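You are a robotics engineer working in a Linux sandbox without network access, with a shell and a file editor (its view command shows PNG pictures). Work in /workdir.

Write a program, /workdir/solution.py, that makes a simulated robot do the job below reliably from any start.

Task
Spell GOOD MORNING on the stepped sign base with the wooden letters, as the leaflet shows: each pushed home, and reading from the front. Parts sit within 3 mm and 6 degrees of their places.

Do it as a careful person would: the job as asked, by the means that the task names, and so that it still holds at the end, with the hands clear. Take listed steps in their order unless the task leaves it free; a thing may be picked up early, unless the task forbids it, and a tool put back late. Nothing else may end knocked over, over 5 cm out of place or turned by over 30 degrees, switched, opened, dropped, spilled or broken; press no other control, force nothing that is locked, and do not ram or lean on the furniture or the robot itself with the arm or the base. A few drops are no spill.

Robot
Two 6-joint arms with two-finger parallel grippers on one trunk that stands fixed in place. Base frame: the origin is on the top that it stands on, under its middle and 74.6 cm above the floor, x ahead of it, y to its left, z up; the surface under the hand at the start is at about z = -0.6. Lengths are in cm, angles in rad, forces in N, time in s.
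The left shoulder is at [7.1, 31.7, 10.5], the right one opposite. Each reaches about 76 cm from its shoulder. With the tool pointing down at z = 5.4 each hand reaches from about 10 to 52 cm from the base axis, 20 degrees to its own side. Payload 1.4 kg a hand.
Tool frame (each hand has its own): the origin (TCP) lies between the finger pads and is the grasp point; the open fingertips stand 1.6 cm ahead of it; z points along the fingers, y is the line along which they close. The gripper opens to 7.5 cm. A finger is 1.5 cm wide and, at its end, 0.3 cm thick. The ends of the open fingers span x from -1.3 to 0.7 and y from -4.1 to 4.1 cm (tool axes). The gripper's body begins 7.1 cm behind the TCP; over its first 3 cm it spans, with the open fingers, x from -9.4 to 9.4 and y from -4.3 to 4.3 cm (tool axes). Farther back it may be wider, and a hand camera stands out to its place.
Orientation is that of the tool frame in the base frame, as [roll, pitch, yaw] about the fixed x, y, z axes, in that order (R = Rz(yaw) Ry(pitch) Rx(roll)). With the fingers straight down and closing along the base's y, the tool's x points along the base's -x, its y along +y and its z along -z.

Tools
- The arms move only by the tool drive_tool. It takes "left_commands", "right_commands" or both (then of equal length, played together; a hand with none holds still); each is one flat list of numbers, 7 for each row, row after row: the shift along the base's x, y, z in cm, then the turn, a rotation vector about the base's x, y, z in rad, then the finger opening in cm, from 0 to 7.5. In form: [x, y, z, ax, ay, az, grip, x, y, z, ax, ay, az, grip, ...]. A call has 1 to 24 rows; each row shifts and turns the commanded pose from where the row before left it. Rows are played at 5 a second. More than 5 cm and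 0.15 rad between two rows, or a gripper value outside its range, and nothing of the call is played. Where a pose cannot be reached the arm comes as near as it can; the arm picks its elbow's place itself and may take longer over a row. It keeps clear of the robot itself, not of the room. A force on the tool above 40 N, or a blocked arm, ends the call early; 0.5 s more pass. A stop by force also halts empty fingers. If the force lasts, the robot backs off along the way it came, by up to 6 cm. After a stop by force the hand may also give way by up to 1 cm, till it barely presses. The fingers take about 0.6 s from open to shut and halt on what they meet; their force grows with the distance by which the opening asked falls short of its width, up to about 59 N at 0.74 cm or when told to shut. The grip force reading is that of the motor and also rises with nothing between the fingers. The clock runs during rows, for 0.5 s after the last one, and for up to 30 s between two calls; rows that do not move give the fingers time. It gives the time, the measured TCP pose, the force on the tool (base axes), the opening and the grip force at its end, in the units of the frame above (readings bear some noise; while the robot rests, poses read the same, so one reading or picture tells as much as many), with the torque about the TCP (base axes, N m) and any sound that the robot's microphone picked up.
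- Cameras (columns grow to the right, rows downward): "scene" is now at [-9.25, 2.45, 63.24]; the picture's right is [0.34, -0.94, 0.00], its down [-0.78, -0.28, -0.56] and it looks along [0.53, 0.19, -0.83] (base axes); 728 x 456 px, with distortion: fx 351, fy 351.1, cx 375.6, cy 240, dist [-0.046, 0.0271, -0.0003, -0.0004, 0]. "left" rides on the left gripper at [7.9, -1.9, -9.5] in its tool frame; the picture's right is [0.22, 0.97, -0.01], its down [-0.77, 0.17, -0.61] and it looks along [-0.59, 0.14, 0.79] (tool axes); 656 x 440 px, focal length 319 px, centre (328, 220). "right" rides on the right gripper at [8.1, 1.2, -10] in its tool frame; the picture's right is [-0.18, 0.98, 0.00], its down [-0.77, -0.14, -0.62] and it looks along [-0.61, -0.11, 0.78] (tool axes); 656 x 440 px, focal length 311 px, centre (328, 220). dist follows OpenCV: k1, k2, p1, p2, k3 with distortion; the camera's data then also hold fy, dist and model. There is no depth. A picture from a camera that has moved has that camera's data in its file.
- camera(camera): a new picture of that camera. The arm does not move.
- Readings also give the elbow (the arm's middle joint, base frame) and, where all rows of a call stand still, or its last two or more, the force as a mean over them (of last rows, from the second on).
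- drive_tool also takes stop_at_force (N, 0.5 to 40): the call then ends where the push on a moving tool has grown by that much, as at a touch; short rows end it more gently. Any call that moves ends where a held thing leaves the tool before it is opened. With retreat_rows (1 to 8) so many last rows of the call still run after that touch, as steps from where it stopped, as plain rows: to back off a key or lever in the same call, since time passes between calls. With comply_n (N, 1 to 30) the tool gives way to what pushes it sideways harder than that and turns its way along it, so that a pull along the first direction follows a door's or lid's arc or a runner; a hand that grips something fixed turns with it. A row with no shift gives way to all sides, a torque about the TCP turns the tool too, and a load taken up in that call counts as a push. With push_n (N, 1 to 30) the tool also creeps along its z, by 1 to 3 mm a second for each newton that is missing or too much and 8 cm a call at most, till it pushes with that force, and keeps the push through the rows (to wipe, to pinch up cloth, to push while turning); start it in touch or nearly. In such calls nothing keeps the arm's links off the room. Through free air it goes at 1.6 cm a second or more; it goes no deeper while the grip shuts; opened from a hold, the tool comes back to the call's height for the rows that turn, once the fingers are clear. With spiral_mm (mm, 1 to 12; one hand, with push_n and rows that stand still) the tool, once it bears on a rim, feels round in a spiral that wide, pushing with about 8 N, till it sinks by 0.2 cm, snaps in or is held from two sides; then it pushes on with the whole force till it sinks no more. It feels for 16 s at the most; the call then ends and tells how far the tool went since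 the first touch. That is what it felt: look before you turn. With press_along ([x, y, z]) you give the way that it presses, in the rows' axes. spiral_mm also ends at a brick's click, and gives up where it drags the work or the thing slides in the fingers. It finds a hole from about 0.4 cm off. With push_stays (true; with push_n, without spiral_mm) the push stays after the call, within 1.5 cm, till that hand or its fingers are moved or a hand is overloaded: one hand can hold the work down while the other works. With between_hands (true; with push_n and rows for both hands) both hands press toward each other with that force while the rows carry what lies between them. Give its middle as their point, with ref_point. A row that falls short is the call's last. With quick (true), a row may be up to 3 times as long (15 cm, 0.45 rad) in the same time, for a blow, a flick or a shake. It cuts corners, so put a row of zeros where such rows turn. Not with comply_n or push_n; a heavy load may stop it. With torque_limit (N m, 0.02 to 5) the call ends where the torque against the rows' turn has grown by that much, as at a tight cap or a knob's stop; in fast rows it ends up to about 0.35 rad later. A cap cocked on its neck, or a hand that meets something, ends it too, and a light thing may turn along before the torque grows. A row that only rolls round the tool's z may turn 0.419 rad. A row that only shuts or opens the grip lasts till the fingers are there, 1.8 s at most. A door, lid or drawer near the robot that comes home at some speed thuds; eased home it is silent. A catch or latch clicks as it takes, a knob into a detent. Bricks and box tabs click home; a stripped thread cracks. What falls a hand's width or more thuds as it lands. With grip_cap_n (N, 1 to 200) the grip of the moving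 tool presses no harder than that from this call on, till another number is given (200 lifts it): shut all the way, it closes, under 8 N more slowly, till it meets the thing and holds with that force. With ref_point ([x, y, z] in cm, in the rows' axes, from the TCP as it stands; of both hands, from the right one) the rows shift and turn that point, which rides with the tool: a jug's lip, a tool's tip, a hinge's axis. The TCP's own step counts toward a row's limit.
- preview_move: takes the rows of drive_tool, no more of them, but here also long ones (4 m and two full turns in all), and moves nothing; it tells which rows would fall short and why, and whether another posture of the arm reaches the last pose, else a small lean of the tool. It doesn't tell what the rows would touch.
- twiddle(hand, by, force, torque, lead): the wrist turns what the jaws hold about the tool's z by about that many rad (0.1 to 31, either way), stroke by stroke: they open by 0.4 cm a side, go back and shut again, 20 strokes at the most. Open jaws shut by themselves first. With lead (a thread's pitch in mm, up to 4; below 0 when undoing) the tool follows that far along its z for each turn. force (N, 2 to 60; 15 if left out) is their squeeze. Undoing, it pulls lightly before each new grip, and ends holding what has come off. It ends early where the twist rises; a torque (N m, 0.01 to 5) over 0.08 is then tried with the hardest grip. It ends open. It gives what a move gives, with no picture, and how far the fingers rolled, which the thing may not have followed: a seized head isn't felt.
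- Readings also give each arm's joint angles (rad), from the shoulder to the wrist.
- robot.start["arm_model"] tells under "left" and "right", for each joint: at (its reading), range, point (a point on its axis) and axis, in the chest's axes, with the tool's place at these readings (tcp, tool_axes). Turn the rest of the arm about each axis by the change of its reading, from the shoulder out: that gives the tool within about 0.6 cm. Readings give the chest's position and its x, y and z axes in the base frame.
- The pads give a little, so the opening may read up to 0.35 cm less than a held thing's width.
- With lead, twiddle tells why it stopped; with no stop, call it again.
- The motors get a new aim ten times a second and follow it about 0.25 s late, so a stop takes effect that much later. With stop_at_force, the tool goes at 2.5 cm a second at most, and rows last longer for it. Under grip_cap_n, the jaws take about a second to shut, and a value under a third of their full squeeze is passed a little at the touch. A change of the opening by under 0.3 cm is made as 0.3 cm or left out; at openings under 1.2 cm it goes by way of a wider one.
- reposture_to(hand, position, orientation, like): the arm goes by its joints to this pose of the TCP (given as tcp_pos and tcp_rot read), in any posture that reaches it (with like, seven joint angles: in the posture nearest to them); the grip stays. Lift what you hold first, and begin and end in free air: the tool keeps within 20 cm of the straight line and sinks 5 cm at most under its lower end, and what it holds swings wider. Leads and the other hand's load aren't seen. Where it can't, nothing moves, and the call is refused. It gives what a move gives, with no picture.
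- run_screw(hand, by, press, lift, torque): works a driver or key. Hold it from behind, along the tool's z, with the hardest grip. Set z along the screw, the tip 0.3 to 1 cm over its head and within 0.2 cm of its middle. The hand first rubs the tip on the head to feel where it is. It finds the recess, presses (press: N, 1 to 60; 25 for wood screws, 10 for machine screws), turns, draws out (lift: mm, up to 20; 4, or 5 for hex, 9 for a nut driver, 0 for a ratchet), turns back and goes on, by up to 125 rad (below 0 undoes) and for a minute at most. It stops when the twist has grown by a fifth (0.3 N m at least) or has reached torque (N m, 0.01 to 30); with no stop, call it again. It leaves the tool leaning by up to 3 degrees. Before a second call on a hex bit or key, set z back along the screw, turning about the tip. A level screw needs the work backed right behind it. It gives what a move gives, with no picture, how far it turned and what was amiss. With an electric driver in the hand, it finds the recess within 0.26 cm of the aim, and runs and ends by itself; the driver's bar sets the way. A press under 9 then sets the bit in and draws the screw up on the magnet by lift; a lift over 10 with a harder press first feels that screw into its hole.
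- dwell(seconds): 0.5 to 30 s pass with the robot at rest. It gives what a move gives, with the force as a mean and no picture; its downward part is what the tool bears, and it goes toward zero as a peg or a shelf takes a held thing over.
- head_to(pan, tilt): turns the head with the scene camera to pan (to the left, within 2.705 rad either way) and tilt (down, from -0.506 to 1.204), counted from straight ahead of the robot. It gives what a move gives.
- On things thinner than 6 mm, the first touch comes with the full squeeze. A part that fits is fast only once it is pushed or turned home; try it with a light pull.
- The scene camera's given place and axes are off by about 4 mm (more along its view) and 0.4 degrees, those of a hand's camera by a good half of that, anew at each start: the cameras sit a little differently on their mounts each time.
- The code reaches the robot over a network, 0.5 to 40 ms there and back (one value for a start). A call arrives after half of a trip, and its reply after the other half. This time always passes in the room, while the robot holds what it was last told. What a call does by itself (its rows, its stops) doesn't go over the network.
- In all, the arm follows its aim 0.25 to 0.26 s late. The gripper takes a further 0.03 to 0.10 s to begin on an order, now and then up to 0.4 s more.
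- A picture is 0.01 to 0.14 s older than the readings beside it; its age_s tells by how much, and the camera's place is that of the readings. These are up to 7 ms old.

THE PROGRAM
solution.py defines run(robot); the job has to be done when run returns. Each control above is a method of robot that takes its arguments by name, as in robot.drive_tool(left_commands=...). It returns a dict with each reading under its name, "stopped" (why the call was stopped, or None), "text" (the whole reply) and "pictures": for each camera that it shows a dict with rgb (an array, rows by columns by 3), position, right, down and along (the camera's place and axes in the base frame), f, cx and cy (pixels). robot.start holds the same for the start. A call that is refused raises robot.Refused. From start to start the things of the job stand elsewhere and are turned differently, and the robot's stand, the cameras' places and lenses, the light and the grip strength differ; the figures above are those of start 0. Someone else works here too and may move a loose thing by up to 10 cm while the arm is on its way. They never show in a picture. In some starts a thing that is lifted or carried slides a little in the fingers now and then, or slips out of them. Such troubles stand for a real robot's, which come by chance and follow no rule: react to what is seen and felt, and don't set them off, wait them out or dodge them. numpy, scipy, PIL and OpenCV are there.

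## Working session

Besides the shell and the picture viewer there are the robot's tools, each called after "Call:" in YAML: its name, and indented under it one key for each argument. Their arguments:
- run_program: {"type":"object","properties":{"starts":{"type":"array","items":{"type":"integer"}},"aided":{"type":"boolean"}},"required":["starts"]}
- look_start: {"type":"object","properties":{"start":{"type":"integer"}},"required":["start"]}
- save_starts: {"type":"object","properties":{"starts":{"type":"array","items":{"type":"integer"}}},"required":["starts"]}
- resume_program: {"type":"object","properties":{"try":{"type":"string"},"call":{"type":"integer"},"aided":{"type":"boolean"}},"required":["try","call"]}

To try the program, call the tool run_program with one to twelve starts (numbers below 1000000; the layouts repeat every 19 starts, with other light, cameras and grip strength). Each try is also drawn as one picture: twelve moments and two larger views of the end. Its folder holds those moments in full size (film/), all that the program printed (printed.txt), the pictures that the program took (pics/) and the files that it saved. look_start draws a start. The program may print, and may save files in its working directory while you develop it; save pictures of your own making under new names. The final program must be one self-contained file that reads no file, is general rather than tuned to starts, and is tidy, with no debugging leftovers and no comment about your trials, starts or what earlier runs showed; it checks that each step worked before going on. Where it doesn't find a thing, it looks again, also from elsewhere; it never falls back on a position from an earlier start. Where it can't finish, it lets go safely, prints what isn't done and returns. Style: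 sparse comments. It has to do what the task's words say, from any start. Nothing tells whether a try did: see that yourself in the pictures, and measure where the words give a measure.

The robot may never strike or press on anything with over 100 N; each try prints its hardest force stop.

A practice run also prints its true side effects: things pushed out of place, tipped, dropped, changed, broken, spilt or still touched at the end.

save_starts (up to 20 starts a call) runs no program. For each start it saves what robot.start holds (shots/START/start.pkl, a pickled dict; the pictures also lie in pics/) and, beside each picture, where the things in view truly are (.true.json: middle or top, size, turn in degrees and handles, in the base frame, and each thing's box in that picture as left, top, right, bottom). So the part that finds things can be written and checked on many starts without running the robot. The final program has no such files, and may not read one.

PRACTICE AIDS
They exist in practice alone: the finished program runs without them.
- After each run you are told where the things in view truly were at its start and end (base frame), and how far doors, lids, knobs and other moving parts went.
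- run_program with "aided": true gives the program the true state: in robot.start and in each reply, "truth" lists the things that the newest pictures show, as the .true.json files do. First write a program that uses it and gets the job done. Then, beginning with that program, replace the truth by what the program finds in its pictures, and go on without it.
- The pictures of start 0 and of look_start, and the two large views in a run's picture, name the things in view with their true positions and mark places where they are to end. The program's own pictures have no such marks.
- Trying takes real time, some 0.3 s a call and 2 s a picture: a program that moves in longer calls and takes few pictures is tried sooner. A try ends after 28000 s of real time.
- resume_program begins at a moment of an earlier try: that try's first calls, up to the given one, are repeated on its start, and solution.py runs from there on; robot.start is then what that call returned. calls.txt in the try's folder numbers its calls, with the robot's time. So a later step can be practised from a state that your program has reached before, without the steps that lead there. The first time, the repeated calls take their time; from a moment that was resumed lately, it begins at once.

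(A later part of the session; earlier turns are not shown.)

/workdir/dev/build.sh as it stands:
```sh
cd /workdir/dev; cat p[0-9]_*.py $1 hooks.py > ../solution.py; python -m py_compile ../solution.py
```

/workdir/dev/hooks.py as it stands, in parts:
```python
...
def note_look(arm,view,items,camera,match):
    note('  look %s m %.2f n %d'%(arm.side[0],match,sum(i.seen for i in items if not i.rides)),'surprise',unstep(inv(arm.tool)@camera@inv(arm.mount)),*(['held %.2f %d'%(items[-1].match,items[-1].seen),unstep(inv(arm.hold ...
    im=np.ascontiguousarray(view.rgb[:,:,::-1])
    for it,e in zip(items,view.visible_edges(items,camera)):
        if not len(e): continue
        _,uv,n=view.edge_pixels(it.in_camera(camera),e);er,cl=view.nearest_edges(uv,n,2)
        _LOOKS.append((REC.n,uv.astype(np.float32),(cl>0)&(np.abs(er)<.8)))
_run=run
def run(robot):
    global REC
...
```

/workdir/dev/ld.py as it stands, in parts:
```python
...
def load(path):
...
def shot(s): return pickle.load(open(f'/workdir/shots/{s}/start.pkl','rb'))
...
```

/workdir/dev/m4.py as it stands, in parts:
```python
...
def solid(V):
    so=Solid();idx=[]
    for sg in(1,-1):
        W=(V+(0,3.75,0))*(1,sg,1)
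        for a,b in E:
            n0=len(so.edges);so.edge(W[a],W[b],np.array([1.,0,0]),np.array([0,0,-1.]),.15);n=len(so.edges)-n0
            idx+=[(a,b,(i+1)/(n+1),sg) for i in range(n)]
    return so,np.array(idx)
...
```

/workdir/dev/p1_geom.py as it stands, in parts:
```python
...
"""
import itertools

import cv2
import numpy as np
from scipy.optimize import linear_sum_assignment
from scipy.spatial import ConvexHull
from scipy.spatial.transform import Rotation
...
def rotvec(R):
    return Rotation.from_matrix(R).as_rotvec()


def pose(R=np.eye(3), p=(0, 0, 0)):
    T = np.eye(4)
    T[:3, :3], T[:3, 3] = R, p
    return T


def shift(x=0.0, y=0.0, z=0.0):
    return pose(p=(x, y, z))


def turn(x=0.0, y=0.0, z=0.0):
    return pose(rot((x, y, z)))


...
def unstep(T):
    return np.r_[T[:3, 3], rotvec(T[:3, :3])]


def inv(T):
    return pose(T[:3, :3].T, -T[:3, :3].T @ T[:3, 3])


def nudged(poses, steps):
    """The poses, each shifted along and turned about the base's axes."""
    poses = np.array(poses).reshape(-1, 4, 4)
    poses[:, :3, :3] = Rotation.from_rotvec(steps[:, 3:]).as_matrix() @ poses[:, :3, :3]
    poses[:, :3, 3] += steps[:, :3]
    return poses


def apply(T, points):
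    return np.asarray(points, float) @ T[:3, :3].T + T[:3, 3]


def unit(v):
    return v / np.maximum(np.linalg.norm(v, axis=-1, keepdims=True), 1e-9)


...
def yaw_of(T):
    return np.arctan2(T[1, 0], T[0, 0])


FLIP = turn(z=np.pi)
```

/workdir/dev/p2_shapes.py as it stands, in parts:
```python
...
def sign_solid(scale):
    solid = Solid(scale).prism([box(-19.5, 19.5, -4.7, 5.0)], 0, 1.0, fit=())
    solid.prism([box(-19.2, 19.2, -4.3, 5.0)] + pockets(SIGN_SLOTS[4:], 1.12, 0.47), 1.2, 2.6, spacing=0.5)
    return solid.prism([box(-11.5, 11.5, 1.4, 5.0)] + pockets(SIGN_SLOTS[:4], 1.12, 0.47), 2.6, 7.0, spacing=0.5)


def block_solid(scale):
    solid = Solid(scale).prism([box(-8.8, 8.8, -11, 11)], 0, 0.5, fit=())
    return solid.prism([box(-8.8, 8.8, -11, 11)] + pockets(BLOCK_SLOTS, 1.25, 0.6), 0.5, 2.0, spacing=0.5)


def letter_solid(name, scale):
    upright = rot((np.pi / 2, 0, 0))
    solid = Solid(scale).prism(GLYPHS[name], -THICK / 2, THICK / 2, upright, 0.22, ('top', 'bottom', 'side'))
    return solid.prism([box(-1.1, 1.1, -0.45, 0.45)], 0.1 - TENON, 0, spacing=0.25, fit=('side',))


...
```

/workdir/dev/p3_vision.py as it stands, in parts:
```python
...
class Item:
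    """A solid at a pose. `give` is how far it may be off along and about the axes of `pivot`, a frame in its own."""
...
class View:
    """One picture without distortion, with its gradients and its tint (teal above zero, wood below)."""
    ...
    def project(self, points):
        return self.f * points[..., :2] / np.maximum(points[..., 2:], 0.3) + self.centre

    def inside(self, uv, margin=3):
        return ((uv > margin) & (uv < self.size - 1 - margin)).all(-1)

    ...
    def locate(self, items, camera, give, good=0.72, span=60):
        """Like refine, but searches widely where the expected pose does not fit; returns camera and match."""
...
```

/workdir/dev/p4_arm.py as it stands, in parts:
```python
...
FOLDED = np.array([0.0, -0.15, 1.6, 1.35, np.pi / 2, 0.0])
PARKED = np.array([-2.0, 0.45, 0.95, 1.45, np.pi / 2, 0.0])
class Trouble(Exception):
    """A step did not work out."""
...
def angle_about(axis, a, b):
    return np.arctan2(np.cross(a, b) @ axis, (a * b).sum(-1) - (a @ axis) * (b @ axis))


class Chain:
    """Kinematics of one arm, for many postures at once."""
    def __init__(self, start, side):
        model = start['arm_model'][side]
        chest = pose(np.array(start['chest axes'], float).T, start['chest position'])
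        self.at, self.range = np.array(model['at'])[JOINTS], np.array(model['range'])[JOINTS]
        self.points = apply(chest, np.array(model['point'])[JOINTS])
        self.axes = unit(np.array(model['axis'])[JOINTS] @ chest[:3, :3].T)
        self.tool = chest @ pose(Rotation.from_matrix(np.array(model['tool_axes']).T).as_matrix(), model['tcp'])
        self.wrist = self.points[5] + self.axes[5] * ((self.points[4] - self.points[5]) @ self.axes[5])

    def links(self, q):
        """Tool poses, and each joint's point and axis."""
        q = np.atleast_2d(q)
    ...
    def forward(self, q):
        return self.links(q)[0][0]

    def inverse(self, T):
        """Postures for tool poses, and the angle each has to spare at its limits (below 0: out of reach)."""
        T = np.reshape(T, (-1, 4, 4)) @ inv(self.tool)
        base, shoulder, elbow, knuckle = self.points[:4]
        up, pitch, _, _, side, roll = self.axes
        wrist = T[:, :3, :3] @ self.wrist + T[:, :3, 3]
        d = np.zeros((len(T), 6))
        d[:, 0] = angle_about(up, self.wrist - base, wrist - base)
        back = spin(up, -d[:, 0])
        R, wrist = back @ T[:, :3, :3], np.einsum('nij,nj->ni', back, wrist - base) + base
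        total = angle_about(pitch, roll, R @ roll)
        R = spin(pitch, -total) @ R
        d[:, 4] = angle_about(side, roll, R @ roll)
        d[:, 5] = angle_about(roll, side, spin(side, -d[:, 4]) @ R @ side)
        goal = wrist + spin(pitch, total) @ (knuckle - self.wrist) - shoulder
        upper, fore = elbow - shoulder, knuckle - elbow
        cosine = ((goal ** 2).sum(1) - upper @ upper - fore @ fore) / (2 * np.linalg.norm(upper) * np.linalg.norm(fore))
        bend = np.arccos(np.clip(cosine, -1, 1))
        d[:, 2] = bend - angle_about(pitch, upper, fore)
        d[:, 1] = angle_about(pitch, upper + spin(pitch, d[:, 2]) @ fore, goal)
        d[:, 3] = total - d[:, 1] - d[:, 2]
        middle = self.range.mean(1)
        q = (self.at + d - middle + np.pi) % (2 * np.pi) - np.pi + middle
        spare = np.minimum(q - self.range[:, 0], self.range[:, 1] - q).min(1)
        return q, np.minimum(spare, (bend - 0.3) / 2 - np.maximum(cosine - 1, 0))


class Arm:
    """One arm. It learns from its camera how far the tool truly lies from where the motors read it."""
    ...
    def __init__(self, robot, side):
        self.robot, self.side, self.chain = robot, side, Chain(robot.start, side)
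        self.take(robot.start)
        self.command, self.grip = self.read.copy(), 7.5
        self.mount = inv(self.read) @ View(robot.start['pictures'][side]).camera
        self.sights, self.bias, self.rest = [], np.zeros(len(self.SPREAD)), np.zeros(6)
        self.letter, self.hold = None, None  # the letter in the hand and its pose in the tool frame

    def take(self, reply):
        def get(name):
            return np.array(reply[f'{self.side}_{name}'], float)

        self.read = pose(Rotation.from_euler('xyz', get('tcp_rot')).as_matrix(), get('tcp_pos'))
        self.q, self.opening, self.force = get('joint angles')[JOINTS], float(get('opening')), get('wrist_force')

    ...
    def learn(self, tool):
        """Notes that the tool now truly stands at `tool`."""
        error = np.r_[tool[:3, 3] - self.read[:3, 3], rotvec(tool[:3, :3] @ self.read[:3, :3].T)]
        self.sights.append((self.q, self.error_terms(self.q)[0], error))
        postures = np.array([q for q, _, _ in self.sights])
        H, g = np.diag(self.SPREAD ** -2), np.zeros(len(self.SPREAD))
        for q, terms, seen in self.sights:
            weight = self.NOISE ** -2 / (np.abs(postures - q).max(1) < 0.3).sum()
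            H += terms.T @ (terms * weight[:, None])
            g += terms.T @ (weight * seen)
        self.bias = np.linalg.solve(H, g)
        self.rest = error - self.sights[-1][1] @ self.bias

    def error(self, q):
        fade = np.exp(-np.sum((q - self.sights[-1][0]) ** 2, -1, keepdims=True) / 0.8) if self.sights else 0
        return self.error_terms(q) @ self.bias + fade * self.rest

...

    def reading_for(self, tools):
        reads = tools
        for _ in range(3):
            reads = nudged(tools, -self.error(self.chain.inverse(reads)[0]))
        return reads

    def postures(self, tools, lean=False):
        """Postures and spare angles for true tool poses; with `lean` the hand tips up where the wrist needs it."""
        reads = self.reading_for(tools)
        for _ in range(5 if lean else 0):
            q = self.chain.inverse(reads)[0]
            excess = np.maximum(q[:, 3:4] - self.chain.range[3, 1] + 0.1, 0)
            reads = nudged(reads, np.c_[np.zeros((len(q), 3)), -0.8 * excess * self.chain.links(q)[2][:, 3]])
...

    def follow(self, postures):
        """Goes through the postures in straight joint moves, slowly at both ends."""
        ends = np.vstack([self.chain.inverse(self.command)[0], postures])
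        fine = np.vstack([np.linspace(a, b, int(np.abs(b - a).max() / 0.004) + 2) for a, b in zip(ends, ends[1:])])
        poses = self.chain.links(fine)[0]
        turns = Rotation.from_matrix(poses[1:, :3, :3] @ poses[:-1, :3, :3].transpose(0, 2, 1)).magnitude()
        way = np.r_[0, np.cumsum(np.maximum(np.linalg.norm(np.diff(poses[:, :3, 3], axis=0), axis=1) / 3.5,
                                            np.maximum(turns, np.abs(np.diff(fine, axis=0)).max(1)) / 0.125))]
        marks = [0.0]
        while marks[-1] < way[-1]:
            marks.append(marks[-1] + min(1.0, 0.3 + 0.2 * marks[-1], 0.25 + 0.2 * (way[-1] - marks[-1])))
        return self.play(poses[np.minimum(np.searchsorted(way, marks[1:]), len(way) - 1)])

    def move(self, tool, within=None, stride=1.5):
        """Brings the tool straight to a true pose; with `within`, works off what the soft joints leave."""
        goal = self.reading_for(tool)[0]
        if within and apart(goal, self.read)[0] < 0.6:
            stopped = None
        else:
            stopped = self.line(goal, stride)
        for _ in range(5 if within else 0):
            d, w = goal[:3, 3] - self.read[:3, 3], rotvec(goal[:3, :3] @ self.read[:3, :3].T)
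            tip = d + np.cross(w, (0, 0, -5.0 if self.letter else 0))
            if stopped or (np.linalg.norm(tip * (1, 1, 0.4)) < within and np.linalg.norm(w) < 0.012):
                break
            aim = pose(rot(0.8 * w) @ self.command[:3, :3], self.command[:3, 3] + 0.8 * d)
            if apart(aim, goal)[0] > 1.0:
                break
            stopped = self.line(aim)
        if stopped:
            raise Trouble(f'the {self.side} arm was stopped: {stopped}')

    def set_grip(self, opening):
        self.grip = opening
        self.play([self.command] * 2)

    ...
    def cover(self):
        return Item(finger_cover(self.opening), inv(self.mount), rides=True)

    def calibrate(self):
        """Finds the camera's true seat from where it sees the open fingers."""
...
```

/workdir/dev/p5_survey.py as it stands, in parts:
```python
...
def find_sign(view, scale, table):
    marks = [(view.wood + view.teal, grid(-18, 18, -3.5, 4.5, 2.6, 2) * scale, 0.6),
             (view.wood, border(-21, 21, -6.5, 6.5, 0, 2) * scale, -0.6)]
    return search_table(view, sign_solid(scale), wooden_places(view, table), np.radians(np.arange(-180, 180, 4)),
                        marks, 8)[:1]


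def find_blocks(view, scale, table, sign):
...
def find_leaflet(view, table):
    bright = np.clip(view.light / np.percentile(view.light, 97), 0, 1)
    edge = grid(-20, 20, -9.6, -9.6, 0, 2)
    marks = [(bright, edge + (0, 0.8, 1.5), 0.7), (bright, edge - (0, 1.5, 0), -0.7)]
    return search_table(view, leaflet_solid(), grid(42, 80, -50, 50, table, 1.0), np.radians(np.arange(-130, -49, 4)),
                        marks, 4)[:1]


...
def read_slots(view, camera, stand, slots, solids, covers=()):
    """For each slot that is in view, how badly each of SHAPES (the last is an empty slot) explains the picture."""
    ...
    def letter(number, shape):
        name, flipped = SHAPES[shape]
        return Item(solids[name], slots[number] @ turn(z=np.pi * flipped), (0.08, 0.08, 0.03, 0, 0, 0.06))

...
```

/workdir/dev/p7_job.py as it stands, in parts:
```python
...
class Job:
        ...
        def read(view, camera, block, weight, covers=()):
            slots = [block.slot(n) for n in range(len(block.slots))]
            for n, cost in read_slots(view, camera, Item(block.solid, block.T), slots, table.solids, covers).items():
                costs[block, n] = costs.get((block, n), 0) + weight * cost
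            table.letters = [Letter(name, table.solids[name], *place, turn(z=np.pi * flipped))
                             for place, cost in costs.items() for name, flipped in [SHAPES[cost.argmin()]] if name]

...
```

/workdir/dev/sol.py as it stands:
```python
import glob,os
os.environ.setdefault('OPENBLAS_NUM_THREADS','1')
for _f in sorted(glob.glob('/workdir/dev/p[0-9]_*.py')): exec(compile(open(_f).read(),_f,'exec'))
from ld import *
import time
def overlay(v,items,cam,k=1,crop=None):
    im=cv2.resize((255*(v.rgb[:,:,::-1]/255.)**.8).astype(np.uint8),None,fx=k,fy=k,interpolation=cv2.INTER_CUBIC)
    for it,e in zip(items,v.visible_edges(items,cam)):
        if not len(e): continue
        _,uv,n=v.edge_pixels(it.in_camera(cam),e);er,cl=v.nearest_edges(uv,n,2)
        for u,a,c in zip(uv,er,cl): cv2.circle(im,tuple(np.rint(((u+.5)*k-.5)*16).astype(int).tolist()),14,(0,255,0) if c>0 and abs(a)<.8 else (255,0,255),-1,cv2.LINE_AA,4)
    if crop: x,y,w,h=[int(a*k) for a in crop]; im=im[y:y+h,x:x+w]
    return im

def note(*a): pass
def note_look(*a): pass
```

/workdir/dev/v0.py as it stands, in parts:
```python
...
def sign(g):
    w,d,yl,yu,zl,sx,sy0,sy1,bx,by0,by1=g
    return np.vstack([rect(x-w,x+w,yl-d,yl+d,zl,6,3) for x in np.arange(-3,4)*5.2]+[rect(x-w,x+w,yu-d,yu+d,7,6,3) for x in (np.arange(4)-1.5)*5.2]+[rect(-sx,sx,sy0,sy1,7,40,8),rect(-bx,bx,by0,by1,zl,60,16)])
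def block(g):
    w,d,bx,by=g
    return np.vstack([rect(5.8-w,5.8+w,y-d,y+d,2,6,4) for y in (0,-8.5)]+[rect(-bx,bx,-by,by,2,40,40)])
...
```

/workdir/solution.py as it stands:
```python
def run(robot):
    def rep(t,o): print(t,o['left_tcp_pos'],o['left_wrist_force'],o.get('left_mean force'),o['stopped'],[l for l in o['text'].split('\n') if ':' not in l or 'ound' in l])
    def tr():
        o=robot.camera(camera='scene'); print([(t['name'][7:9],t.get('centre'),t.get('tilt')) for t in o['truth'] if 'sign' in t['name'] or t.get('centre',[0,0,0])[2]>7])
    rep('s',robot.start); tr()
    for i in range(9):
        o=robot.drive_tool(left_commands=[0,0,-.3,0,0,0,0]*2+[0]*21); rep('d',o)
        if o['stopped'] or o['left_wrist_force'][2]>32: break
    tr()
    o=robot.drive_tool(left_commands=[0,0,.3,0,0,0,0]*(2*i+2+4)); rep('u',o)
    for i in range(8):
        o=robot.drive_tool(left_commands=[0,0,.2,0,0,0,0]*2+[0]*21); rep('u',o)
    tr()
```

```bash
cd /workdir/dev && python - <<'E'
s=open('p1_geom.py').read()
s=s.replace("import itertools\n","import itertools\nfrom collections import namedtuple\n").replace("from scipy.spatial import ConvexHull","from scipy.sparse.csgraph import dijkstra\nfrom scipy.spatial import ConvexHull")
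s=s.replace('''def apply(T, points):''','''def lack(T, goal):
    """The shift and turn, in the base's axes, that bring a pose to another."""
    return np.r_[goal[:3, 3] - T[:3, 3], rotvec(goal[:3, :3] @ T[:3, :3].T)]


def apply(T, points):''').replace('''

FLIP = turn(z=np.pi)
''','')
open('p1_geom.py','w').write(s)
s=open('p4_arm.py').read()
s=s.replace("error = np.r_[tool[:3, 3] - self.read[:3, 3], rotvec(tool[:3, :3] @ self.read[:3, :3].T)]","error = lack(self.read, tool)")
a=s.index("    def reading_for(self"); b=s.index("    def follow(self")
s=s[:a]+'''    def postures(self, tools):
        """For true tool poses: postures, spare angles, and how far the hand has to lean out for its wrist's limit."""
        reads, lean = tools, 0
        for _ in range(3):
            reads = nudged(tools, -self.error(self.chain.inverse(reads)[0]))
        for _ in range(7):
            q = self.chain.inverse(reads)[0]
            excess = 0.6 * np.maximum(q[:, 3:4] - self.chain.range[3, 1] + 0.04, 0)
            reads = nudged(reads, np.c_[np.zeros((len(q), 3)), -excess * self.chain.links(q)[2][:, 3]])
            lean += excess[:, 0]
        return *self.chain.inverse(reads), lean

    def over(self, tool, heights):
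        return self.postures([shift(z=z) @ tool for z in heights])[0]

    def play(self, poses):
        """Commands the poses, one a row."""
        for first in range(0, len(poses), 24):
            part = [self.command, *poses[first:first + 24]]
            rows = [float(v) for a, b in zip(part, part[1:]) for v in (*lack(a, b), self.grip)]
            reply = self.robot.drive_tool(**{f'{self.side}_commands': rows})
            self.take(reply)
            self.command = self.read if reply['stopped'] else part[-1]
            if reply['stopped']:
                raise Trouble(f'the {self.side} arm was stopped: {reply["stopped"]}')

    def nudge(self, change, stride=0.5):
        """Shifts and turns the command. The soft joints keep their lag, so the tool moves by as much."""
        rows = int(max(np.linalg.norm(change[:3]) / stride, np.linalg.norm(change[3:]) / 0.06)) + 1
        self.play(nudged([self.command] * rows, np.outer(np.arange(1, rows + 1) / rows, change)))

    def rise(self, height, stride=0.5):
        self.nudge(np.array([0, 0, height, 0, 0, 0]), stride)

'''+s[b:]
a=s.index("    def move(self"); b=s.index("    def set_grip(self")
s=s[:a]+s[b:]
s=s.replace("        return self.play(poses[np.minimum","        self.play(poses[np.minimum")
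s=s.replace("""        self.mount = inv(self.read) @ View(robot.start['pictures'][side]).camera
""","""        self.lens = View(robot.start['pictures'][side])
        self.mount = inv(self.read) @ self.lens.camera
""")
open('p4_arm.py','w').write(s)
E
cat > p6_plan.py <<'E'
# ---------------------------------------------------------------- the table and the ways across it

TEXT = 'GOOD' + 'MORNING'
ABOVE = 8.0  # a letter lifted this far clears its neighbours
WAISTS = {'D': (2.9, 3.57), 'G': (2.9, 3.95), 'I': (4.9, 1.98), 'M': (3.5, 4.33), 'N': (3.5, 3.66), 'O': (2.9, 3.9),
          'R': (3.9, 3.4)}  # height and width of the place where a letter can be taken by its sides

Grip = namedtuple('Grip', 'tool width opening cost')  # tool: its pose in the letter's frame
Carry = namedtuple('Carry', 'letter arm grip place')


class Stand:
    """The sign base or a letter block. `play` is the angle by which a letter can lean in its slots."""

    def __init__(self, solid, T, slots, boxes, play):
        self.solid, self.T, self.play = solid, T, play
        self.slots = [shift(*np.multiply(slot, solid.scale)) for slot in slots]
        self.boxes = np.multiply(boxes, solid.scale)

    def place(self, number, flipped=0):
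        return Place(turn(z=np.pi * flipped), self, number)


class Place:
    """Where a letter rests: `seat` is its pose in a stand's slot or, with no stand, in the base frame."""

    def __init__(self, seat, stand=None, number=None):
        self.seat, self.stand, self.number = seat, stand, number
        self.flipped = int(seat[0, 0] < 0)

    @property
    def frame(self):
        return self.stand.T @ self.stand.slots[self.number] if self.stand else np.eye(4)

    @property
    def T(self):
        return self.frame @ self.seat

    @property
    def square(self):
        return self.frame @ turn(z=np.pi * self.flipped) if self.stand else self.seat


class Letter:
    def __init__(self, name, solid, place):
        self.name, self.solid, self.place = name, solid, place

    def grips(self):
        """By the faces, over the tenon; or, less firmly, by the sides."""
        scale, found = self.solid.scale, []
        waist, width = np.multiply(WAISTS.get(self.name, (0.2, WIDTH)), scale)
        for side, tilt in itertools.product((0, np.pi), np.arange(-1.8, 1.81, 0.15)):
            hand = turn(z=side) @ turn(y=np.pi + tilt)
            found.append(Grip(shift(z=(3.7 if self.name in 'MN' else 4.3) * scale) @ hand,
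                              THICK * scale, THICK + 2, 1.5 * tilt ** 2))
            found.append(Grip(shift(z=waist) @ turn(z=np.pi / 2) @ hand @ shift(0.1, 0, -1.35), width, width + 1.0, 4))
        return found


def box_planes(T, lo, hi):
    normals = np.vstack([T[:3, :3].T, -T[:3, :3].T])
    return np.c_[normals, -normals @ T[:3, 3] - np.r_[hi, np.negative(lo)]]


def hand_balls(mount):
    """Balls that fill the shut hand: place in the tool frame, radius, and the share of the opening that they move."""
    balls = []
    for z, x0, x1, thick in ((1.45, -0.55, 0.3, 0.3), (0.2, -1.6, 0.3, 0.45), (-0.6, -2.1, 0.4, 0.5),
                             (-1.4, -2.6, 0.5, 0.6), (-2.2, -3.0, 0.4, 0.9), (-3.1, -3.4, 0.4, 1.2),
                             (-4.8, -5.0, 0.3, 1.8), (-7.2, -8.3, 0.2, 2.4)):
        balls += [(x, side * thick, z, thick / 2, side) for x in np.linspace(x0, x1, 4) for side in (0.5, -0.5)]
    balls += [(x, y, -8.6, 2.2, 0) for x in (-8, -5.4, -2.8, -0.2) for y in (-2.9, 0, 2.9)]
    balls += [(-4.4, 0, z, 3.9, 0) for z in (-12, -15, -18, -21)]
    eye = apply(mount, (0, 0, -1))
    return np.array(balls + [(*eye, 2.9, 0), (*(eye + (0, 0, -14)) / 2, 2.5, 0)])


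class Table:
    """What stands on the table, as last seen."""

    def __init__(self, scale, height, sign, blocks, leaflet):
        self.scale, self.height, self.leaflet = scale, height, leaflet
        self.solids = {name: letter_solid(name, scale) for name in GLYPHS}
        self.sign = Stand(sign_solid(scale), sign, SIGN_SLOTS,
                          [((-19.5, -4.7, 0), (19.5, 5, 2.6)), ((-11.5, 1.4, 0), (11.5, 5, 7))], 0.025)
        self.blocks = [Stand(block_solid(scale), T, BLOCK_SLOTS, [((-8.8, -11, 0), (8.8, 11, 2))], 0.14) for T in blocks]
        self.stands, self.letters = [self.sign] + self.blocks, []

    def letters_in(self, stand):
        return {letter.place.number: letter for letter in self.letters if letter.place and letter.place.stand is stand}

    def free_places(self, name):
        """Slots in which a letter can be set down for a while. In the sign these are slots of other letters."""
        return [stand.place(number, flipped) for stand in self.stands for number in range(len(stand.slots))
                if number not in self.letters_in(stand) and not (stand is self.sign and TEXT[number] == name)
                for flipped in (0, 1)]

    def obstacles(self, arm, without=None, filled=0):
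        """Six planes for each thing that the arm has to keep clear of, with the sign's first slots taken as filled."""
        found = [box_planes(stand.T, lo, hi) for stand in self.stands for lo, hi in stand.boxes]
        lo, hi = np.array([(-WIDTH / 2, -THICK / 2, -TENON), (WIDTH / 2, THICK / 2, HEIGHT)]) * self.scale
        places = [letter.place for letter in self.letters if letter.place and letter is not without]
        places += [self.sign.place(number) for number in range(filled) if number not in self.letters_in(self.sign)]
        found += [box_planes(place.T, lo, hi) for place in places]
        found.append(box_planes(np.eye(4), (-200, -200, -50), (200, 200, self.height - 0.4)))
        found.append(box_planes(np.eye(4), (-4, -3.5, 0), (5, 3.5, 70)))
        found.append(box_planes(shift(*arm.chain.points[0] * (1, -1, 0)), (-9, -8, 0), (8, 8, 22)))
        if self.leaflet is not None:
            planes = box_planes(self.leaflet, (-21.5, -10, 0), (21.5, 10, 27))
            normal = self.leaflet[:3, :3] @ unit(np.array([0, -26.5, 9.6 + LEAFLET_RIDGE]))
            planes[4] = np.r_[normal, -normal @ apply(self.leaflet, (0, -10.6, 0))]
            found.append(planes)
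        return np.array(found, np.float32).transpose(1, 0, 2)

    def clearance(self, arm, postures, opening, planes, hold=None):
        """For each posture, how near the arm (and a letter held at `hold`) comes to anything."""
        tools, joints, _ = arm.chain.links(postures)
        balls = hand_balls(arm.mount)
        if hold is not None:
            points = [*itertools.product((-1.7, 0, 1.7), [0], (0.4, 2, 3.5, 5)), (-0.6, 0, -0.9), (0.6, 0, -0.9)]
            balls = np.vstack([balls, [(*point, 0.7, 0) for point in apply(hold, np.multiply(points, self.scale))]])
        points = balls[:, :3] + np.reshape(opening, (-1, 1, 1)) * balls[:, 4:] * (0, 1, 0)
        points = points @ tools[:, :3, :3].transpose(0, 2, 1) + tools[:, None, :3, 3]
        points = np.concatenate([points, np.linspace(joints[:, 2], joints[:, 3], 6, axis=1), joints[:, 4:5]], 1)
        outside = (planes[..., :3] @ points.reshape(-1, 3).T.astype(np.float32) + planes[..., 3:]).max(0).min(0)
        return (outside.reshape(len(tools), -1) - np.r_[balls[:, 3], np.full(7, 4.5)]).min(1)

    def grip_costs(self, arm, letter, place, grips, filled=0):
        """How awkward it is to take or leave the letter at a place with each grip; inf where it can't be done."""
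        tools, width, opening, cost = (np.array(part) for part in zip(*grips))
        tools, costs = place.square @ tools, np.full(len(grips), np.inf)
        near = (tools[:, 2, 2] < -0.3) & (arm.chain.inverse(tools)[1] > -0.35)
        if near.any():
            q, spare, lean = arm.postures([shift(z=z) @ tools[near] for z in (0, TENON + 0.4, 4.5, ABOVE)])
            planes = self.obstacles(arm, letter, filled)
            clear = self.clearance(arm, q, np.tile(opening[near], 4), planes).reshape(4, -1).min(0)
            clear = np.minimum(clear, self.clearance(arm, q[:near.sum()], width[near], planes))
            spare, lean = spare.reshape(4, -1), lean.reshape(4, -1)[1] / (place.stand.play if place.stand else 0.1)
            awkward = 2 * np.exp(-np.maximum(spare[:2].min(0), 0) / 0.06) + 3 * np.exp(-np.abs(clear) / 0.4) + 2 * lean
            costs[near] = np.where((spare.min(0) > 0.02) & (clear > 0.2) & (lean < 1), awkward, np.inf)
        return costs + cost

    def route(self, arms, letter, goal, now):
        """The cheapest carries that bring a letter into slot `goal` of the sign, while slot `now` is the next to fill.

        Free slots serve to turn the letter round or to pass it to the other hand. It waits for its turn in a block.
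        """
        goals = [self.sign.place(goal, flipped) for flipped in range(1 + (letter.name in SYMMETRIC))]
        grips = letter.grips()
        for stops in ([], self.free_places(letter.name)):
            places = [letter.place, *stops, *goals]
            early = np.array([place.stand is self.sign and place.number < goal and goal > now for place in places])
            costs = np.array([np.concatenate([self.grip_costs(arm, letter, place, grips, 0 if soon else goal)
                                              for arm in arms]) for place, soon in zip(places, early)])
            both = costs[:, None] + costs
            steps = both.min(2) + 3 + 2 * early + [place.stand is self.sign for place in places]
            steps[early, -len(goals):] = np.inf
            total, before = dijkstra(steps, indices=0, return_predecessors=True)
            end = len(places) - len(goals) + total[-len(goals):].argmin()
            if total[end] < 8:
                break
        way, at = [], end
        while before[at] >= 0:
            arm, grip = divmod(both[before[at], at].argmin(), len(grips))
            way.insert(0, Carry(letter, arms[arm], grips[grip], places[at]))
            at = before[at]
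        return total[end], way

    def path(self, arm, goal):
        """Postures that lead the arm, with what it holds, clear of everything to the posture `goal`."""
        begin, planes = arm.chain.inverse(arm.command)[0][0], self.obstacles(arm)

        def lifted(q):
            return [q + part * (np.r_[q[0], FOLDED[1:5], q[5]] - q) + raised * np.array([0, -1, 0.2, 0, 0, 0])
                    for part, raised in ((0, 0), (0.15, 0.06), (0.3, 0.15), (0.6, 0.15), (1, 0), (1, 0.2))]

        ways = [np.array([begin, a, b, goal]) for a, b in itertools.product(lifted(begin), lifted(goal))]
        best = -np.inf, None
        for way in sorted(ways, key=lambda way: np.abs(np.diff(way, axis=0)).max(1).sum()):
            fine = np.vstack([np.linspace(a, b, int(np.abs(b - a).max() / 0.04) + 2) for a, b in zip(way, way[1:])])
            clear = self.clearance(arm, fine, max(arm.grip, arm.opening), planes, arm.hold)
            wanted = np.minimum(clear[0] - 0.2 + 5 * np.abs(fine - begin)[:, :3].max(1),
                                clear[-1] - 0.2 + 5 * np.abs(fine - goal)[:, :3].max(1))
            margin = (clear - np.minimum(wanted, 2.5)).min()
            if margin > best[0]:
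                best = margin, way[1:]
            if margin > 0:
                break
        note('path margin', best[0])
        if best[0] < -1.2:
            raise Trouble(f'the {arm.side} arm has no clear way')
        return best[1]

    def viewpoint(self, arms, targets, used):
        """The arm and posture from which a hand's camera best sees the faces of letters at the poses `targets`."""
        corners = np.array([apply(T, list(itertools.product((-2.6, 2.6), (-0.9, 0.9), (0, HEIGHT)))) for T in targets])
        middle, normals, found = corners.mean((0, 1)), np.array(targets)[:, :3, 1], []
        aims = np.array([shift(*middle) @ turn(z=yaw) @ turn(y=np.pi - slant) @ shift(z=-distance) @ turn(y=aside)
                         for yaw, slant, distance, aside in itertools.product(
                             np.arange(0, 6.2, np.pi / 12), (0.55, 0.7, 0.85), (22, 26, 30, 34), (0.35, 0.5, 0.6))])
        for arm in arms:
            tools = aims @ shift(*-arm.mount[:3, 3])
            q, spare, lean = arm.postures(tools)
            usable = (spare > 0.03) & (lean < 0.02) & (self.clearance(arm, q, 7.5, self.obstacles(arm)) > 3.5)
            for posture, tool in zip(q[usable], tools[usable]):
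                eye, rays = arm.mount[:3, 3], apply(inv(tool), corners) - arm.mount[:3, 3]
                at_fingers = eye + rays * eye[0] / np.maximum(-rays[..., :1], 1e-3)
                shown = (at_fingers[..., 2] > 2) | (np.abs(at_fingers[..., 1]) < 3)
                shown &= arm.lens.inside(arm.lens.project(rays @ arm.mount[:3, :3]), 20)
                sight = rays.mean(1) @ tool[:3, :3].T
                size = np.minimum(np.abs((unit(sight) * normals).sum(1)), 0.7) / np.linalg.norm(sight, axis=1)
                if all(np.abs(posture - other).max() > 0.3 for other in used):
                    found.append((np.sqrt(size) @ shown.all(1), arm, posture))
        if not found:
            raise Trouble('no hand can get a view of the letters')
        return max(found, key=lambda f: f[0])[1:]


E
cat > t7.py <<'E'
from sol import *
import pickle,sys
np.set_printoptions(precision=2,suppress=True,linewidth=160)
W=pickle.load(open('/workdir/tmp/layouts.pkl','rb'))
W[2]['blocks'][1]=shift(26.5,51.5,-.55)@turn(z=np.radians(-106));W[4]['blocks'][1]=shift(27.9,-53.6,-.55)@turn(z=np.radians(-85))
class R: pass
def world(l):
    w=W[l]; r=R(); r.start=shot(l); arms=[Arm(r,s) for s in('left','right')]
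    tb=Table(w['scale'],-.55,w['sign'],sorted(w['blocks'],key=lambda T:-T[1,3]),w['leaflet'])
    for b,occ in zip(tb.blocks,([0,1,2,3,4,6,8],[0,1,2,3,4,6,7])):
        for n in occ: tb.letters.append(Letter('N',tb.solids['N'],b.place(n)))
    return arms,tb
if __name__=='__main__':
  for l in range(19):
    arms,tb=world(l); t0=time.time()
    def code(L,T):
        c=np.array([tb.grip_costs(a,L,T,L.grips()) for a in arms]).reshape(4,-1,2).min(1).T.ravel()
        return ''.join(ch.upper() if x<1.5+4*(i>3) else ch if x<19 else '' for i,(ch,x) in enumerate(zip('abcd',c))) or '--'
    out=[]
    for b in tb.blocks:
        out.append(' '.join(code(tb.letters_in(b).get(n) or tb.letters[0],b.place(n)) for n in range(9)))
    o=[]
    for n in range(11):
        nm='GOODMORNING'[n];L=Letter(nm,tb.solids[nm],tb.sign.place(n));tb.letters.append(L);o.append(code(L,L.place))
    if l in(2,4,6,8,11,14,15): print(l,out[0],'|',' '.join(o[:4]),'/',' '.join(o[4:]),'|',out[1],'%.1fs'%(time.time()-t0))
    if l==11:
        for n in range(3): print(arms[1].postures([shift(z=z)@tb.blocks[1].place(n).T@tb.letters[0].grips()[24].tool for z in(0,1.8,4.5,8)])[1:])
        t0=time.time();print(tb.viewpoint(arms,[tb.blocks[1].place(n).T for n in range(9)],[]),time.time()-t0)
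E
python t7.py
```

```text
2 B B AB B B B B B B | AB ABD ABD ABD / AB AB AB A AB AbD AbD | CD aCD CD ACD ACD CD ACD ACD CD 0.8s
4 AB A A AB ACD ACD AD AD ACD | ACD CD CD CD / AD ACD CD Cd CD CD CD | CD C C CD C C C C C 0.8s
6 AB AB AB AB AB AB AB AB ABd | ABD AD AD CD / AB AD AD Ad AD CD CD | CD CD CD CD CD CD CD CD CD 0.8s
8 AB AB AB AB AB AB AB AB ABd | ABD AD AD AD / AB AD AD Ad AD aD ACD | D D CD D CD CD BD CD CD 0.9s
11 aB AB AB B AB AB B B ABd | ABD AD AD AD / AB AB AB Ad ABD AD AD | d d cd CD CD CD CD CD CD 0.7s
(array([0.14, 0.17, 0.13, 0.06]), array([0.09, 0.14, 0.17, 0.2 ]))
(array([0.07, 0.2 , 0.17, 0.11]), array([0.03, 0.14, 0.17, 0.2 ]))
(array([0.06, 0.2 , 0.17, 0.11]), array([0.02, 0.14, 0.17, 0.2 ]))
(<sol.Arm object at 0x7f95eb3cfbd0>, array([ 0.15, -0.07,  1.58,  1.3 ,  1.71,  0.39])) 0.19405508041381836
14 AB Ab A AB A AD AB AD AD | ABD AD CD CD / ABD AD AD aD D CD CD | CD CD C CD Cd C CD C C 0.8s
15 B B B B B B B B B | AB AB ABD ABD / AB AB AB A AB ABD AbD | AD AD CD AD AcD ACD AD AD CD 0.8s
```

```bash
cd /workdir/dev && python - <<'E'
s=open('p4_arm.py').read()
a=s.index("        reads, lean = tools, 0"); b=s.index("    def over(self")
s=s[:a]+'''        reads = tools
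        for _ in range(3):
            q = self.chain.inverse(reads)[0]
            reads = nudged(tools, -self.error(q))
        out, lean = np.c_[np.zeros((len(q), 3)), -self.chain.links(q)[2][:, 3]], np.full((len(q), 1), 1 - 0.5 ** 9)
        for less in 0.5 ** np.arange(1, 10):
            q = self.chain.inverse(nudged(reads, out * (lean - less)))[0]
            lean -= less * ((q[:, 3:4] < self.chain.range[3, 1] - 0.04) & (q[:, 2:3] < self.chain.stretched - 0.4))
        return *self.chain.inverse(nudged(reads, out * lean)), lean[:, 0]

'''+s[b:]
open('p4_arm.py','w').write(s)
E
python - <<'E'
import sys; sys.path.insert(0,'/workdir/dev')
from sol import *
c=Chain(shot(0),'left'); b,s,e,k=c.points[:4]; print(c.at,c.axes,angle_about(c.axes[1],e-s,k-e),c.points,c.wrist,c.tool[:3,3])
E
```

```text
[-0.98489  0.39828  1.4008   1.32558  1.57952 -0.98227] [[ 0.          0.         -1.        ]
 [-0.83323306  0.55292194  0.        ]
 [-0.83323306  0.55292194  0.        ]
 [-0.83323306  0.55292194  0.        ]
 [ 0.55288998  0.8330849   0.0167997 ]
 [-0.00210004 -0.0188004   0.99982105]] 1.1611734157951874 [[ 6.02 30.    6.4 ]
 [ 7.13 31.67 10.49]
 [12.79 40.2  34.83]
 [26.74 61.21 35.12]
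 [28.99 64.61 27.79]
 [26.81 61.39 24.2 ]] [26.80259894 61.32374285 27.72361155] [22.44 61.62 11.09]
```

```bash
cd /workdir/dev && python - <<'E'
s=open('p4_arm.py').read()
s=s.replace("(q[:, 2:3] < self.chain.stretched - 0.4)","(q[:, 2:3] > self.chain.straight + 0.4)")
s=s.replace("""@ self.axes[5])

    def links""","""@ self.axes[5])
        self.straight = self.at[2] - angle_about(self.axes[2], *np.diff(self.points[1:4], axis=0))

    def links""")
s=s.replace("d[:, 2] = bend - angle_about(pitch, upper, fore)","d[:, 2] = self.straight + bend - self.at[2]")
open('p4_arm.py','w').write(s)
E
cat > p7_job.py <<'E'
# ---------------------------------------------------------------- the job

def clamped(hold, grip):
    """A letter's pose in the tool frame, once the fingers have squared and centred it."""
    axis, middle = hold[:3, :3] @ grip.tool[:3, 1], grip.tool[:3, 3]
    hold = nudged(hold, np.r_[0, 0, 0, np.cross(axis, (0, 1, 0))][None])[0]
    return shift(y=-apply(hold, middle)[1]) @ hold


class Job:
    def __init__(self, robot):
        self.robot, self.table = robot, None
        self.arms = [Arm(robot, side) for side in ('left', 'right')]
        self.chosen, self.in_reach = {}, set()

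    # ------------------------------------------------------------ looking

    def scene(self):
        return View(self.robot.camera(camera='scene')['pictures']['scene'])

    def find_things(self):
        view, guess, height = self.scene(), 0.96, -0.6
        sign = find_sign(view, guess, height)[0]
        blocks = find_blocks(view, guess, height, sign.T)
        leaflet = find_leaflet(view, height)[0]
        eye = view.camera[:3, 3]
        height += 0.6 * np.clip(leaflet.T[2, 3] - 0.5 - height, -0.8, 0.8)

        def grounded(item):
            ray = item.T[:3, 3] - eye
            return pose(rot((0, 0, yaw_of(item.T))), eye + ray * (height - eye[2]) / ray[2])

        scale = guess * (eye[2] - height) / (eye[2] - np.mean([item.T[2, 3] for item in [sign, sign, *blocks]]))
        self.table = Table(scale, height, grounded(sign), [grounded(block) for block in blocks], leaflet.T)
        note('scale', scale, 'height', height, [unstep(s.T)[[0, 1, 5]] for s in self.table.stands])
        return view

    def read_letters(self, view):
        """Reads the blocks, first roughly from the head's picture, then from close by till every letter is clear."""
        table, costs, used, seen = self.table, {}, [], set()

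        def read(view, camera, block, weight, covers=()):
            slots = [block.T @ slot for slot in block.slots]
            found = read_slots(view, camera, Item(block.solid, block.T), slots, table.solids, covers)
            for number, cost in found.items():
                costs[block, number] = costs.get((block, number), 0) + weight * cost
                name, flipped = SHAPES[costs[block, number].argmin()]
                table.letters = [letter for letter in table.letters if letter is not table.letters_in(block).get(number)]
                if name:
                    table.letters.append(Letter(name, table.solids[name], block.place(number, flipped)))
            return {(block, number) for number in found}

        def unclear(slot):
            return slot not in costs or np.diff(np.sort(costs[slot]))[0] < (0.06 if slot in seen else 0.15)

        for block in table.blocks:
            read(view, view.camera, block, 0.3)
        for block in table.blocks:
            for _ in range(4):
                targets = [block.T @ slot for number, slot in enumerate(block.slots) if unclear((block, number))]
                if not targets:
                    break
                arm, posture = table.viewpoint(self.arms, targets, used)
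                used.append(posture)
                self.travel(arm, posture)
                seen |= read(*self.look(arm, block), block, 1.0, [arm.cover()])
                note_read(block, costs)

    def look(self, arm, stand):
        """Finds from the hand's camera where the hand is against a stand, and how it holds its letter."""
        view, letters = arm.view(), list(self.table.letters_in(stand).values())
        play = (0.03, 0.03, 0.05, 0.01, 0.01, 0.02) if stand is self.table.sign else (0.08, 0.08, 0.01, 0.005, 0.005, 0.06)
        items = [Item(letter.solid, letter.place.T, play) for letter in letters]
        items += [Item(stand.solid, stand.T), arm.cover()]
        if arm.letter:
            items.append(Item(arm.letter.solid, inv(arm.mount) @ arm.hold, (0.05, 0.05, 0.03, 0.004, 0.01, 0.004),
                              inv(arm.hold), rides=True))
        camera, match = view.locate(items, arm.tool @ arm.mount, np.diag([0.5, 0.5, 0.5, 0.04, 0.04, 0.04]))
        note_look(arm, view, items, camera, match)
        if match < 0.45:
            raise Trouble('a stand is not where it was')
        arm.learn(camera @ inv(arm.mount))
        for letter, item in zip(letters, items):
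            if item.match > 0.6 and item.seen > 40:
                letter.place.seat = inv(letter.place.frame) @ item.T
        if arm.letter:
            arm.hold = arm.mount @ items[-1].T
        return view, camera

    # ------------------------------------------------------------ moving letters

    def travel(self, arm, posture):
        for other in self.arms:
            if other is not arm:
                self.park(other)
        arm.follow(self.table.path(arm, posture))

    def park(self, arm):
        if np.abs(arm.q - PARKED).max() > 0.2:
            arm.follow(self.table.path(arm, PARKED))

    def steer(self, arm, tool):
        arm.nudge(lack(arm.read, arm.chain.forward(arm.over(tool, [0]))))

    def pick(self, arm, letter, grip):
        stand, tool = letter.place.stand, letter.place.square @ grip.tool
        arm.grip = grip.opening
        self.travel(arm, arm.over(tool, [6])[0])
        self.look(arm, stand)
        arm.follow(arm.over(tool, [5.5, 4, 2, 0]))
        for _ in range(4):
            self.look(arm, stand)
            off = unstep(inv(arm.chain.forward(arm.over(tool, [0]))) @ arm.read)
            note('pick off', off)
            if (np.abs(off) < (0.3, 0.12, 0.4, 0.025, 0.05, 0.04)).all():
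                break
            self.steer(arm, tool)
        arm.set_grip(0)
        note('closed', arm.opening)
        if abs(arm.opening - grip.width + 0.1) > 0.4:
            raise Trouble(f'the fingers did not get hold of the {letter.name}')
        arm.letter, arm.hold = letter, clamped(inv(arm.tool) @ letter.place.T, grip)
        letter.place = None
        self.look(arm, stand)
        note('hold', unstep(grip.tool @ arm.hold))
        arm.follow(arm.over(tool, [0.5, 1, 2, 4, 6, ABOVE]))

    def offset(self, arm, place):
        """Where the held letter's tenon is against its seat in a place."""
        return unstep(inv(place.T @ shift(z=-TENON)) @ arm.tool @ arm.hold @ shift(z=-TENON))

    def put(self, arm, place):
        stand, tenon = place.stand, TENON * self.table.scale
        self.travel(arm, arm.over(place.T @ inv(arm.hold), [ABOVE])[0])
        self.look(arm, stand)
        arm.follow(arm.over(place.T @ inv(arm.hold), [ABOVE - 0.5, 6, 4, tenon + 0.7]))
        for attempt in range(5):
            for gap in (0.55, 0.4, 0.3, 0.25):
                self.look(arm, stand)
                off = self.offset(arm, place)
                note('hover off', off)
                if (np.abs(off[:2]) < 0.08).all():
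                    break
                self.steer(arm, shift(z=tenon + gap) @ place.T @ inv(arm.hold))
            self.steer(arm, shift(z=tenon + 0.2) @ place.T @ inv(arm.hold))
            arm.rise(-1.1, 0.2)
            off = self.offset(arm, place)
            note('entered', off, arm.force)
            if off[2] < tenon - 0.35:
                break
            arm.rise(2.2)
            arm.rise(-0.7)
        else:
            raise Trouble(f'the {arm.letter.name} does not go into the slot')
        self.push_home(arm, place)
        tool, letter = place.T @ inv(arm.hold), arm.letter
        arm.set_grip(arm.opening + (2 if arm.opening < 1.6 else 1))
        letter.place, arm.letter, arm.hold = place, None, None
        arm.follow(arm.over(tool, [1, 3, 6]))
        self.look(arm, stand)
        note('seat', unstep(inv(place.square) @ place.T))

    def push_home(self, arm, place):
        """Pushes down through the soft joints, harder while the foot is not down, and takes the load off again."""
        for depth in (1.6, 3.2, 5.0):
            lag = arm.read[2, 3] - arm.command[2, 3]
            arm.rise(lag - depth - self.offset(arm, place)[2], 0.4)
            self.look(arm, place.stand)
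            off = self.offset(arm, place)
            note('pushed', off, arm.force)
            if off[2] < 0.25:
                break
        arm.rise(arm.read[2, 3] - arm.command[2, 3] - 0.1)

    # ------------------------------------------------------------ the order of work

    def choose(self, now):
        """Gives each slot that is still to fill the letter that is easiest to bring there."""
        table, self.in_reach = self.table, set()
        done = [table.letters_in(table.sign)[number] for number in range(now)]
        for name in set(TEXT[now:]):
            goals = [goal for goal in range(now, len(TEXT)) if TEXT[goal] == name]
            letters = [letter for letter in table.letters if letter.name == name and letter not in done]
            costs = [[min(table.route(self.arms, letter, goal, now)[0], 1000) for letter in letters] for goal in goals]
            note('choose', name, np.array(costs).ravel())
            for row, column in zip(*linear_sum_assignment(costs)):
                self.chosen[goals[row]] = letters[column]

    def next_carry(self, now):
        """Later letters that have to change hands do so first, while the sign has free slots for it."""
        table = self.table
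        for goal in sorted(set(range(now + 1, len(TEXT))) - self.in_reach, reverse=True):
            letter = self.chosen[goal]
            way = table.route(self.arms, letter, goal, now)[1]
            places = [letter.place] + [carry.place for carry in way]
            if way and any(place.stand is table.sign and place.number < goal for place in places):
                return way[0]
            if way:
                self.in_reach.add(goal)
        way = table.route(self.arms, self.chosen[now], now, now)[1]
        if not way:
            raise Trouble(f'no hand can bring the {TEXT[now]} to its slot')
        return way[0]

    def missing(self):
        letters = self.table.letters_in(self.table.sign)
        return [number for number, name in enumerate(TEXT) if number not in letters or letters[number].name != name
                or (letters[number].place.flipped and name not in SYMMETRIC)]

    def spell(self):
        for arm in self.arms:
            arm.follow([np.r_[arm.q[0], FOLDED[1:]], np.r_[-1.5, FOLDED[1:]], PARKED])
            arm.calibrate()
        self.read_letters(self.find_things())
        self.choose(0)
        while self.missing():
            letter, arm, grip, place = self.next_carry(self.missing()[0])
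            note('CARRY', letter.name, arm.side, 'w %.1f' % grip.width, 'axis', grip.tool[:3, 2], 'from', self.table.stands.index(letter.place.stand), letter.place.number, 'to', self.table.stands.index(place.stand), place.number, place.flipped)
            self.pick(arm, letter, grip)
            self.put(arm, place)
        for arm in self.arms:
            self.park(arm)


def run(robot):
    job = Job(robot)
    try:
        job.spell()
    except Trouble as trouble:
        print(trouble)
        job.scene()
        for arm in job.arms:
            arm.view()
E
python - <<'E'
s=open('/workdir/dev/hooks.py').read()
s=s.replace("_run=run\n","""def note_read(block,costs):
    f=lambda n,fl:'.' if not n else n.lower() if fl else n
    note('read',''.join(f(*SHAPES[costs[block,n].argmin()]) if (block,n) in costs else '?' for n in range(len(block.slots))),np.round([np.diff(np.sort(costs[block,n]))[0] for n in range(len(block.slots)) if (block,n) in costs],2))
_run=run
""")
open('/workdir/dev/hooks.py','w').write(s)
E
cat > t10.py <<'E'
from t7 import *
rng=np.random.default_rng(int(sys.argv[1]))
for l in range(19):
    arms,tb=world(l); t0=time.time()
    for L,n in zip(tb.letters,rng.permutation(list('ADEGGIMNNOOORV'))): L.name=str(n);L.solid=tb.solids[n];L.place=L.place.stand.place(L.place.number,int(rng.random()<.4))
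    j=Job.__new__(Job);j.arms=arms;j.table=tb;j.chosen={};j.choose(0);out=[];t1=time.time()
    try:
        while j.missing() and len(out)<40:
            L,a,g,p=j.next_carry(j.missing()[0]);L.place=p;out.append(f"{L.name}{a.side[0]}{'*' if g.width>1.6 else ''}{'SLR'[tb.stands.index(p.stand)]}{p.number}")
    except Trouble as e: out.append(str(e))
    print(l,len(out),'%.0f %.0f'%(t1-t0,time.time()-t1),' '.join(out))
E
python t10.py 1
```

```text
0 12 3 3 GlS0 OlS1 OrS2 DlS3 MlS4 OlS5 RlL5 RlS6 NlS7 IlS8 NrS9 GrS10
1 11 2 1 GlS0 OlS1 OrS2 DlS3 MlS4 OlS5 RlS6 NlS7 IlS8 NrS9 GrS10
2 12 2 2 GlS0 OlS1 OlS2 DrS3 MrS10 MlS4 OlS5 RlS6 NlS7 IlS8 NlS9 GrS10
3 13 4 3 GlL5 GrS0 OlS1 OrS2 DrS3 MlS4 OlS5 RlL0 RlS6 NrS7 IrS8 NrS9 GrS10
4 14 4 5 GlS4 GrS0 OrS1 OrS2 DlL5 DrS3 MlS4 OrS5 RrS6 NlL8 NrS7 IrS8 NrS9 GrS10
5 12 3 3 GlS0 OrS1 OrS2 DrS3 MrS10 MlS4 OlS5 RlS6 NrS7 IlS8 NrS9 GlS10
6 11 2 1 GlS0 OlS1 OrS2 DlS3 MlS4 OlS5 RrS6 NlS7 IrS8 NrS9 GrS10
7 11 2 1 GlS0 OlS1 OrS2 DlS3 MlS4 OlS5 RlS6 NlS7 IrS8 NrS9 GlS10
8 11 2 2 GlS0 OlS1 OrS2 DrS3 MlS4 OlS5 RlS6 NlS7 IlS8 NrS9 GrS10
9 12 4 2 GrS0 OrS1 OrS2 DrS3 MrS4 OlS5 RlL8 RrS6 NrS7 IrS8 NrS9 GrS10
10 12 2 2 GlS0 OlS1 OlS2 DlS3 MlS4 OlS5 RlS6 NlS7 IlS8 NlL2 NlS9 GlS10
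11 13 3 3 GrR8 GrS0 OlS1 OrS2 DrS3 MrS10 MlS4 OlS5 RlS6 NlS7 IrS8 NlS9 GrS10
12 12 3 2 GlS0 OlS1 OrS2 DrS3 MlS4 OlS5 RlS6 NrR5 NrS7 IlS8 NrS9 GrS10
13 11 3 2 GrS0 OrS1 OrS2 DrS3 MrS4 OlS5 RrS6 NrS7 IrS8 NrS9 GrS10
14 12 4 2 GlS0 OrS1 OrS2 DrS3 MlS4 OrS5 RlS6 NlS7 IrS8 NrR6 NrS9 GrS10
15 11 3 2 GlS0 OlS1 OlS2 DlS3 MlS4 OlS5 RlS6 NlS7 IlS8 NlS9 GrS10
16 13 3 3 GlS0 OlS1 OlS2 DrS3 MlS4 OlS5 RlS6 NrR6 NlS7 IlS8 NrR5 NrS9 GlS10
17 12 4 2 GlS0 OlS1 OrS2 DlL5 DlS3 MlS4 OlS5 RlS6 NlS7 IlS8 NrS9 GlS10
18 11 2 1 GlS0 OlS1 OlS2 DlS3 MlS4 OlS5 RlS6 NlS7 IlS8 NrS9 GrS10
```

```bash
cd /workdir/dev && sh build.sh && python t10.py 2 | awk '$2>13 || /no hand|\*/' && python t10.py 3 | awk '$2>13 || /no hand|\*/'
```

```text
3 14 4 5 GrS0 OrS1 OrS2 DlS4 DrS3 MlS4 OlS5 RlL3 RlS6 NrS7 IrS8 NlL7 NrS9 GrS10
18 14 4 5 GlS0 OlS1 OlS2 DrS3 MlS4 OlS5 RrR6 RlS6 NlR6 NrR3 NlS7 IlS8 NrS9 GrS10
```

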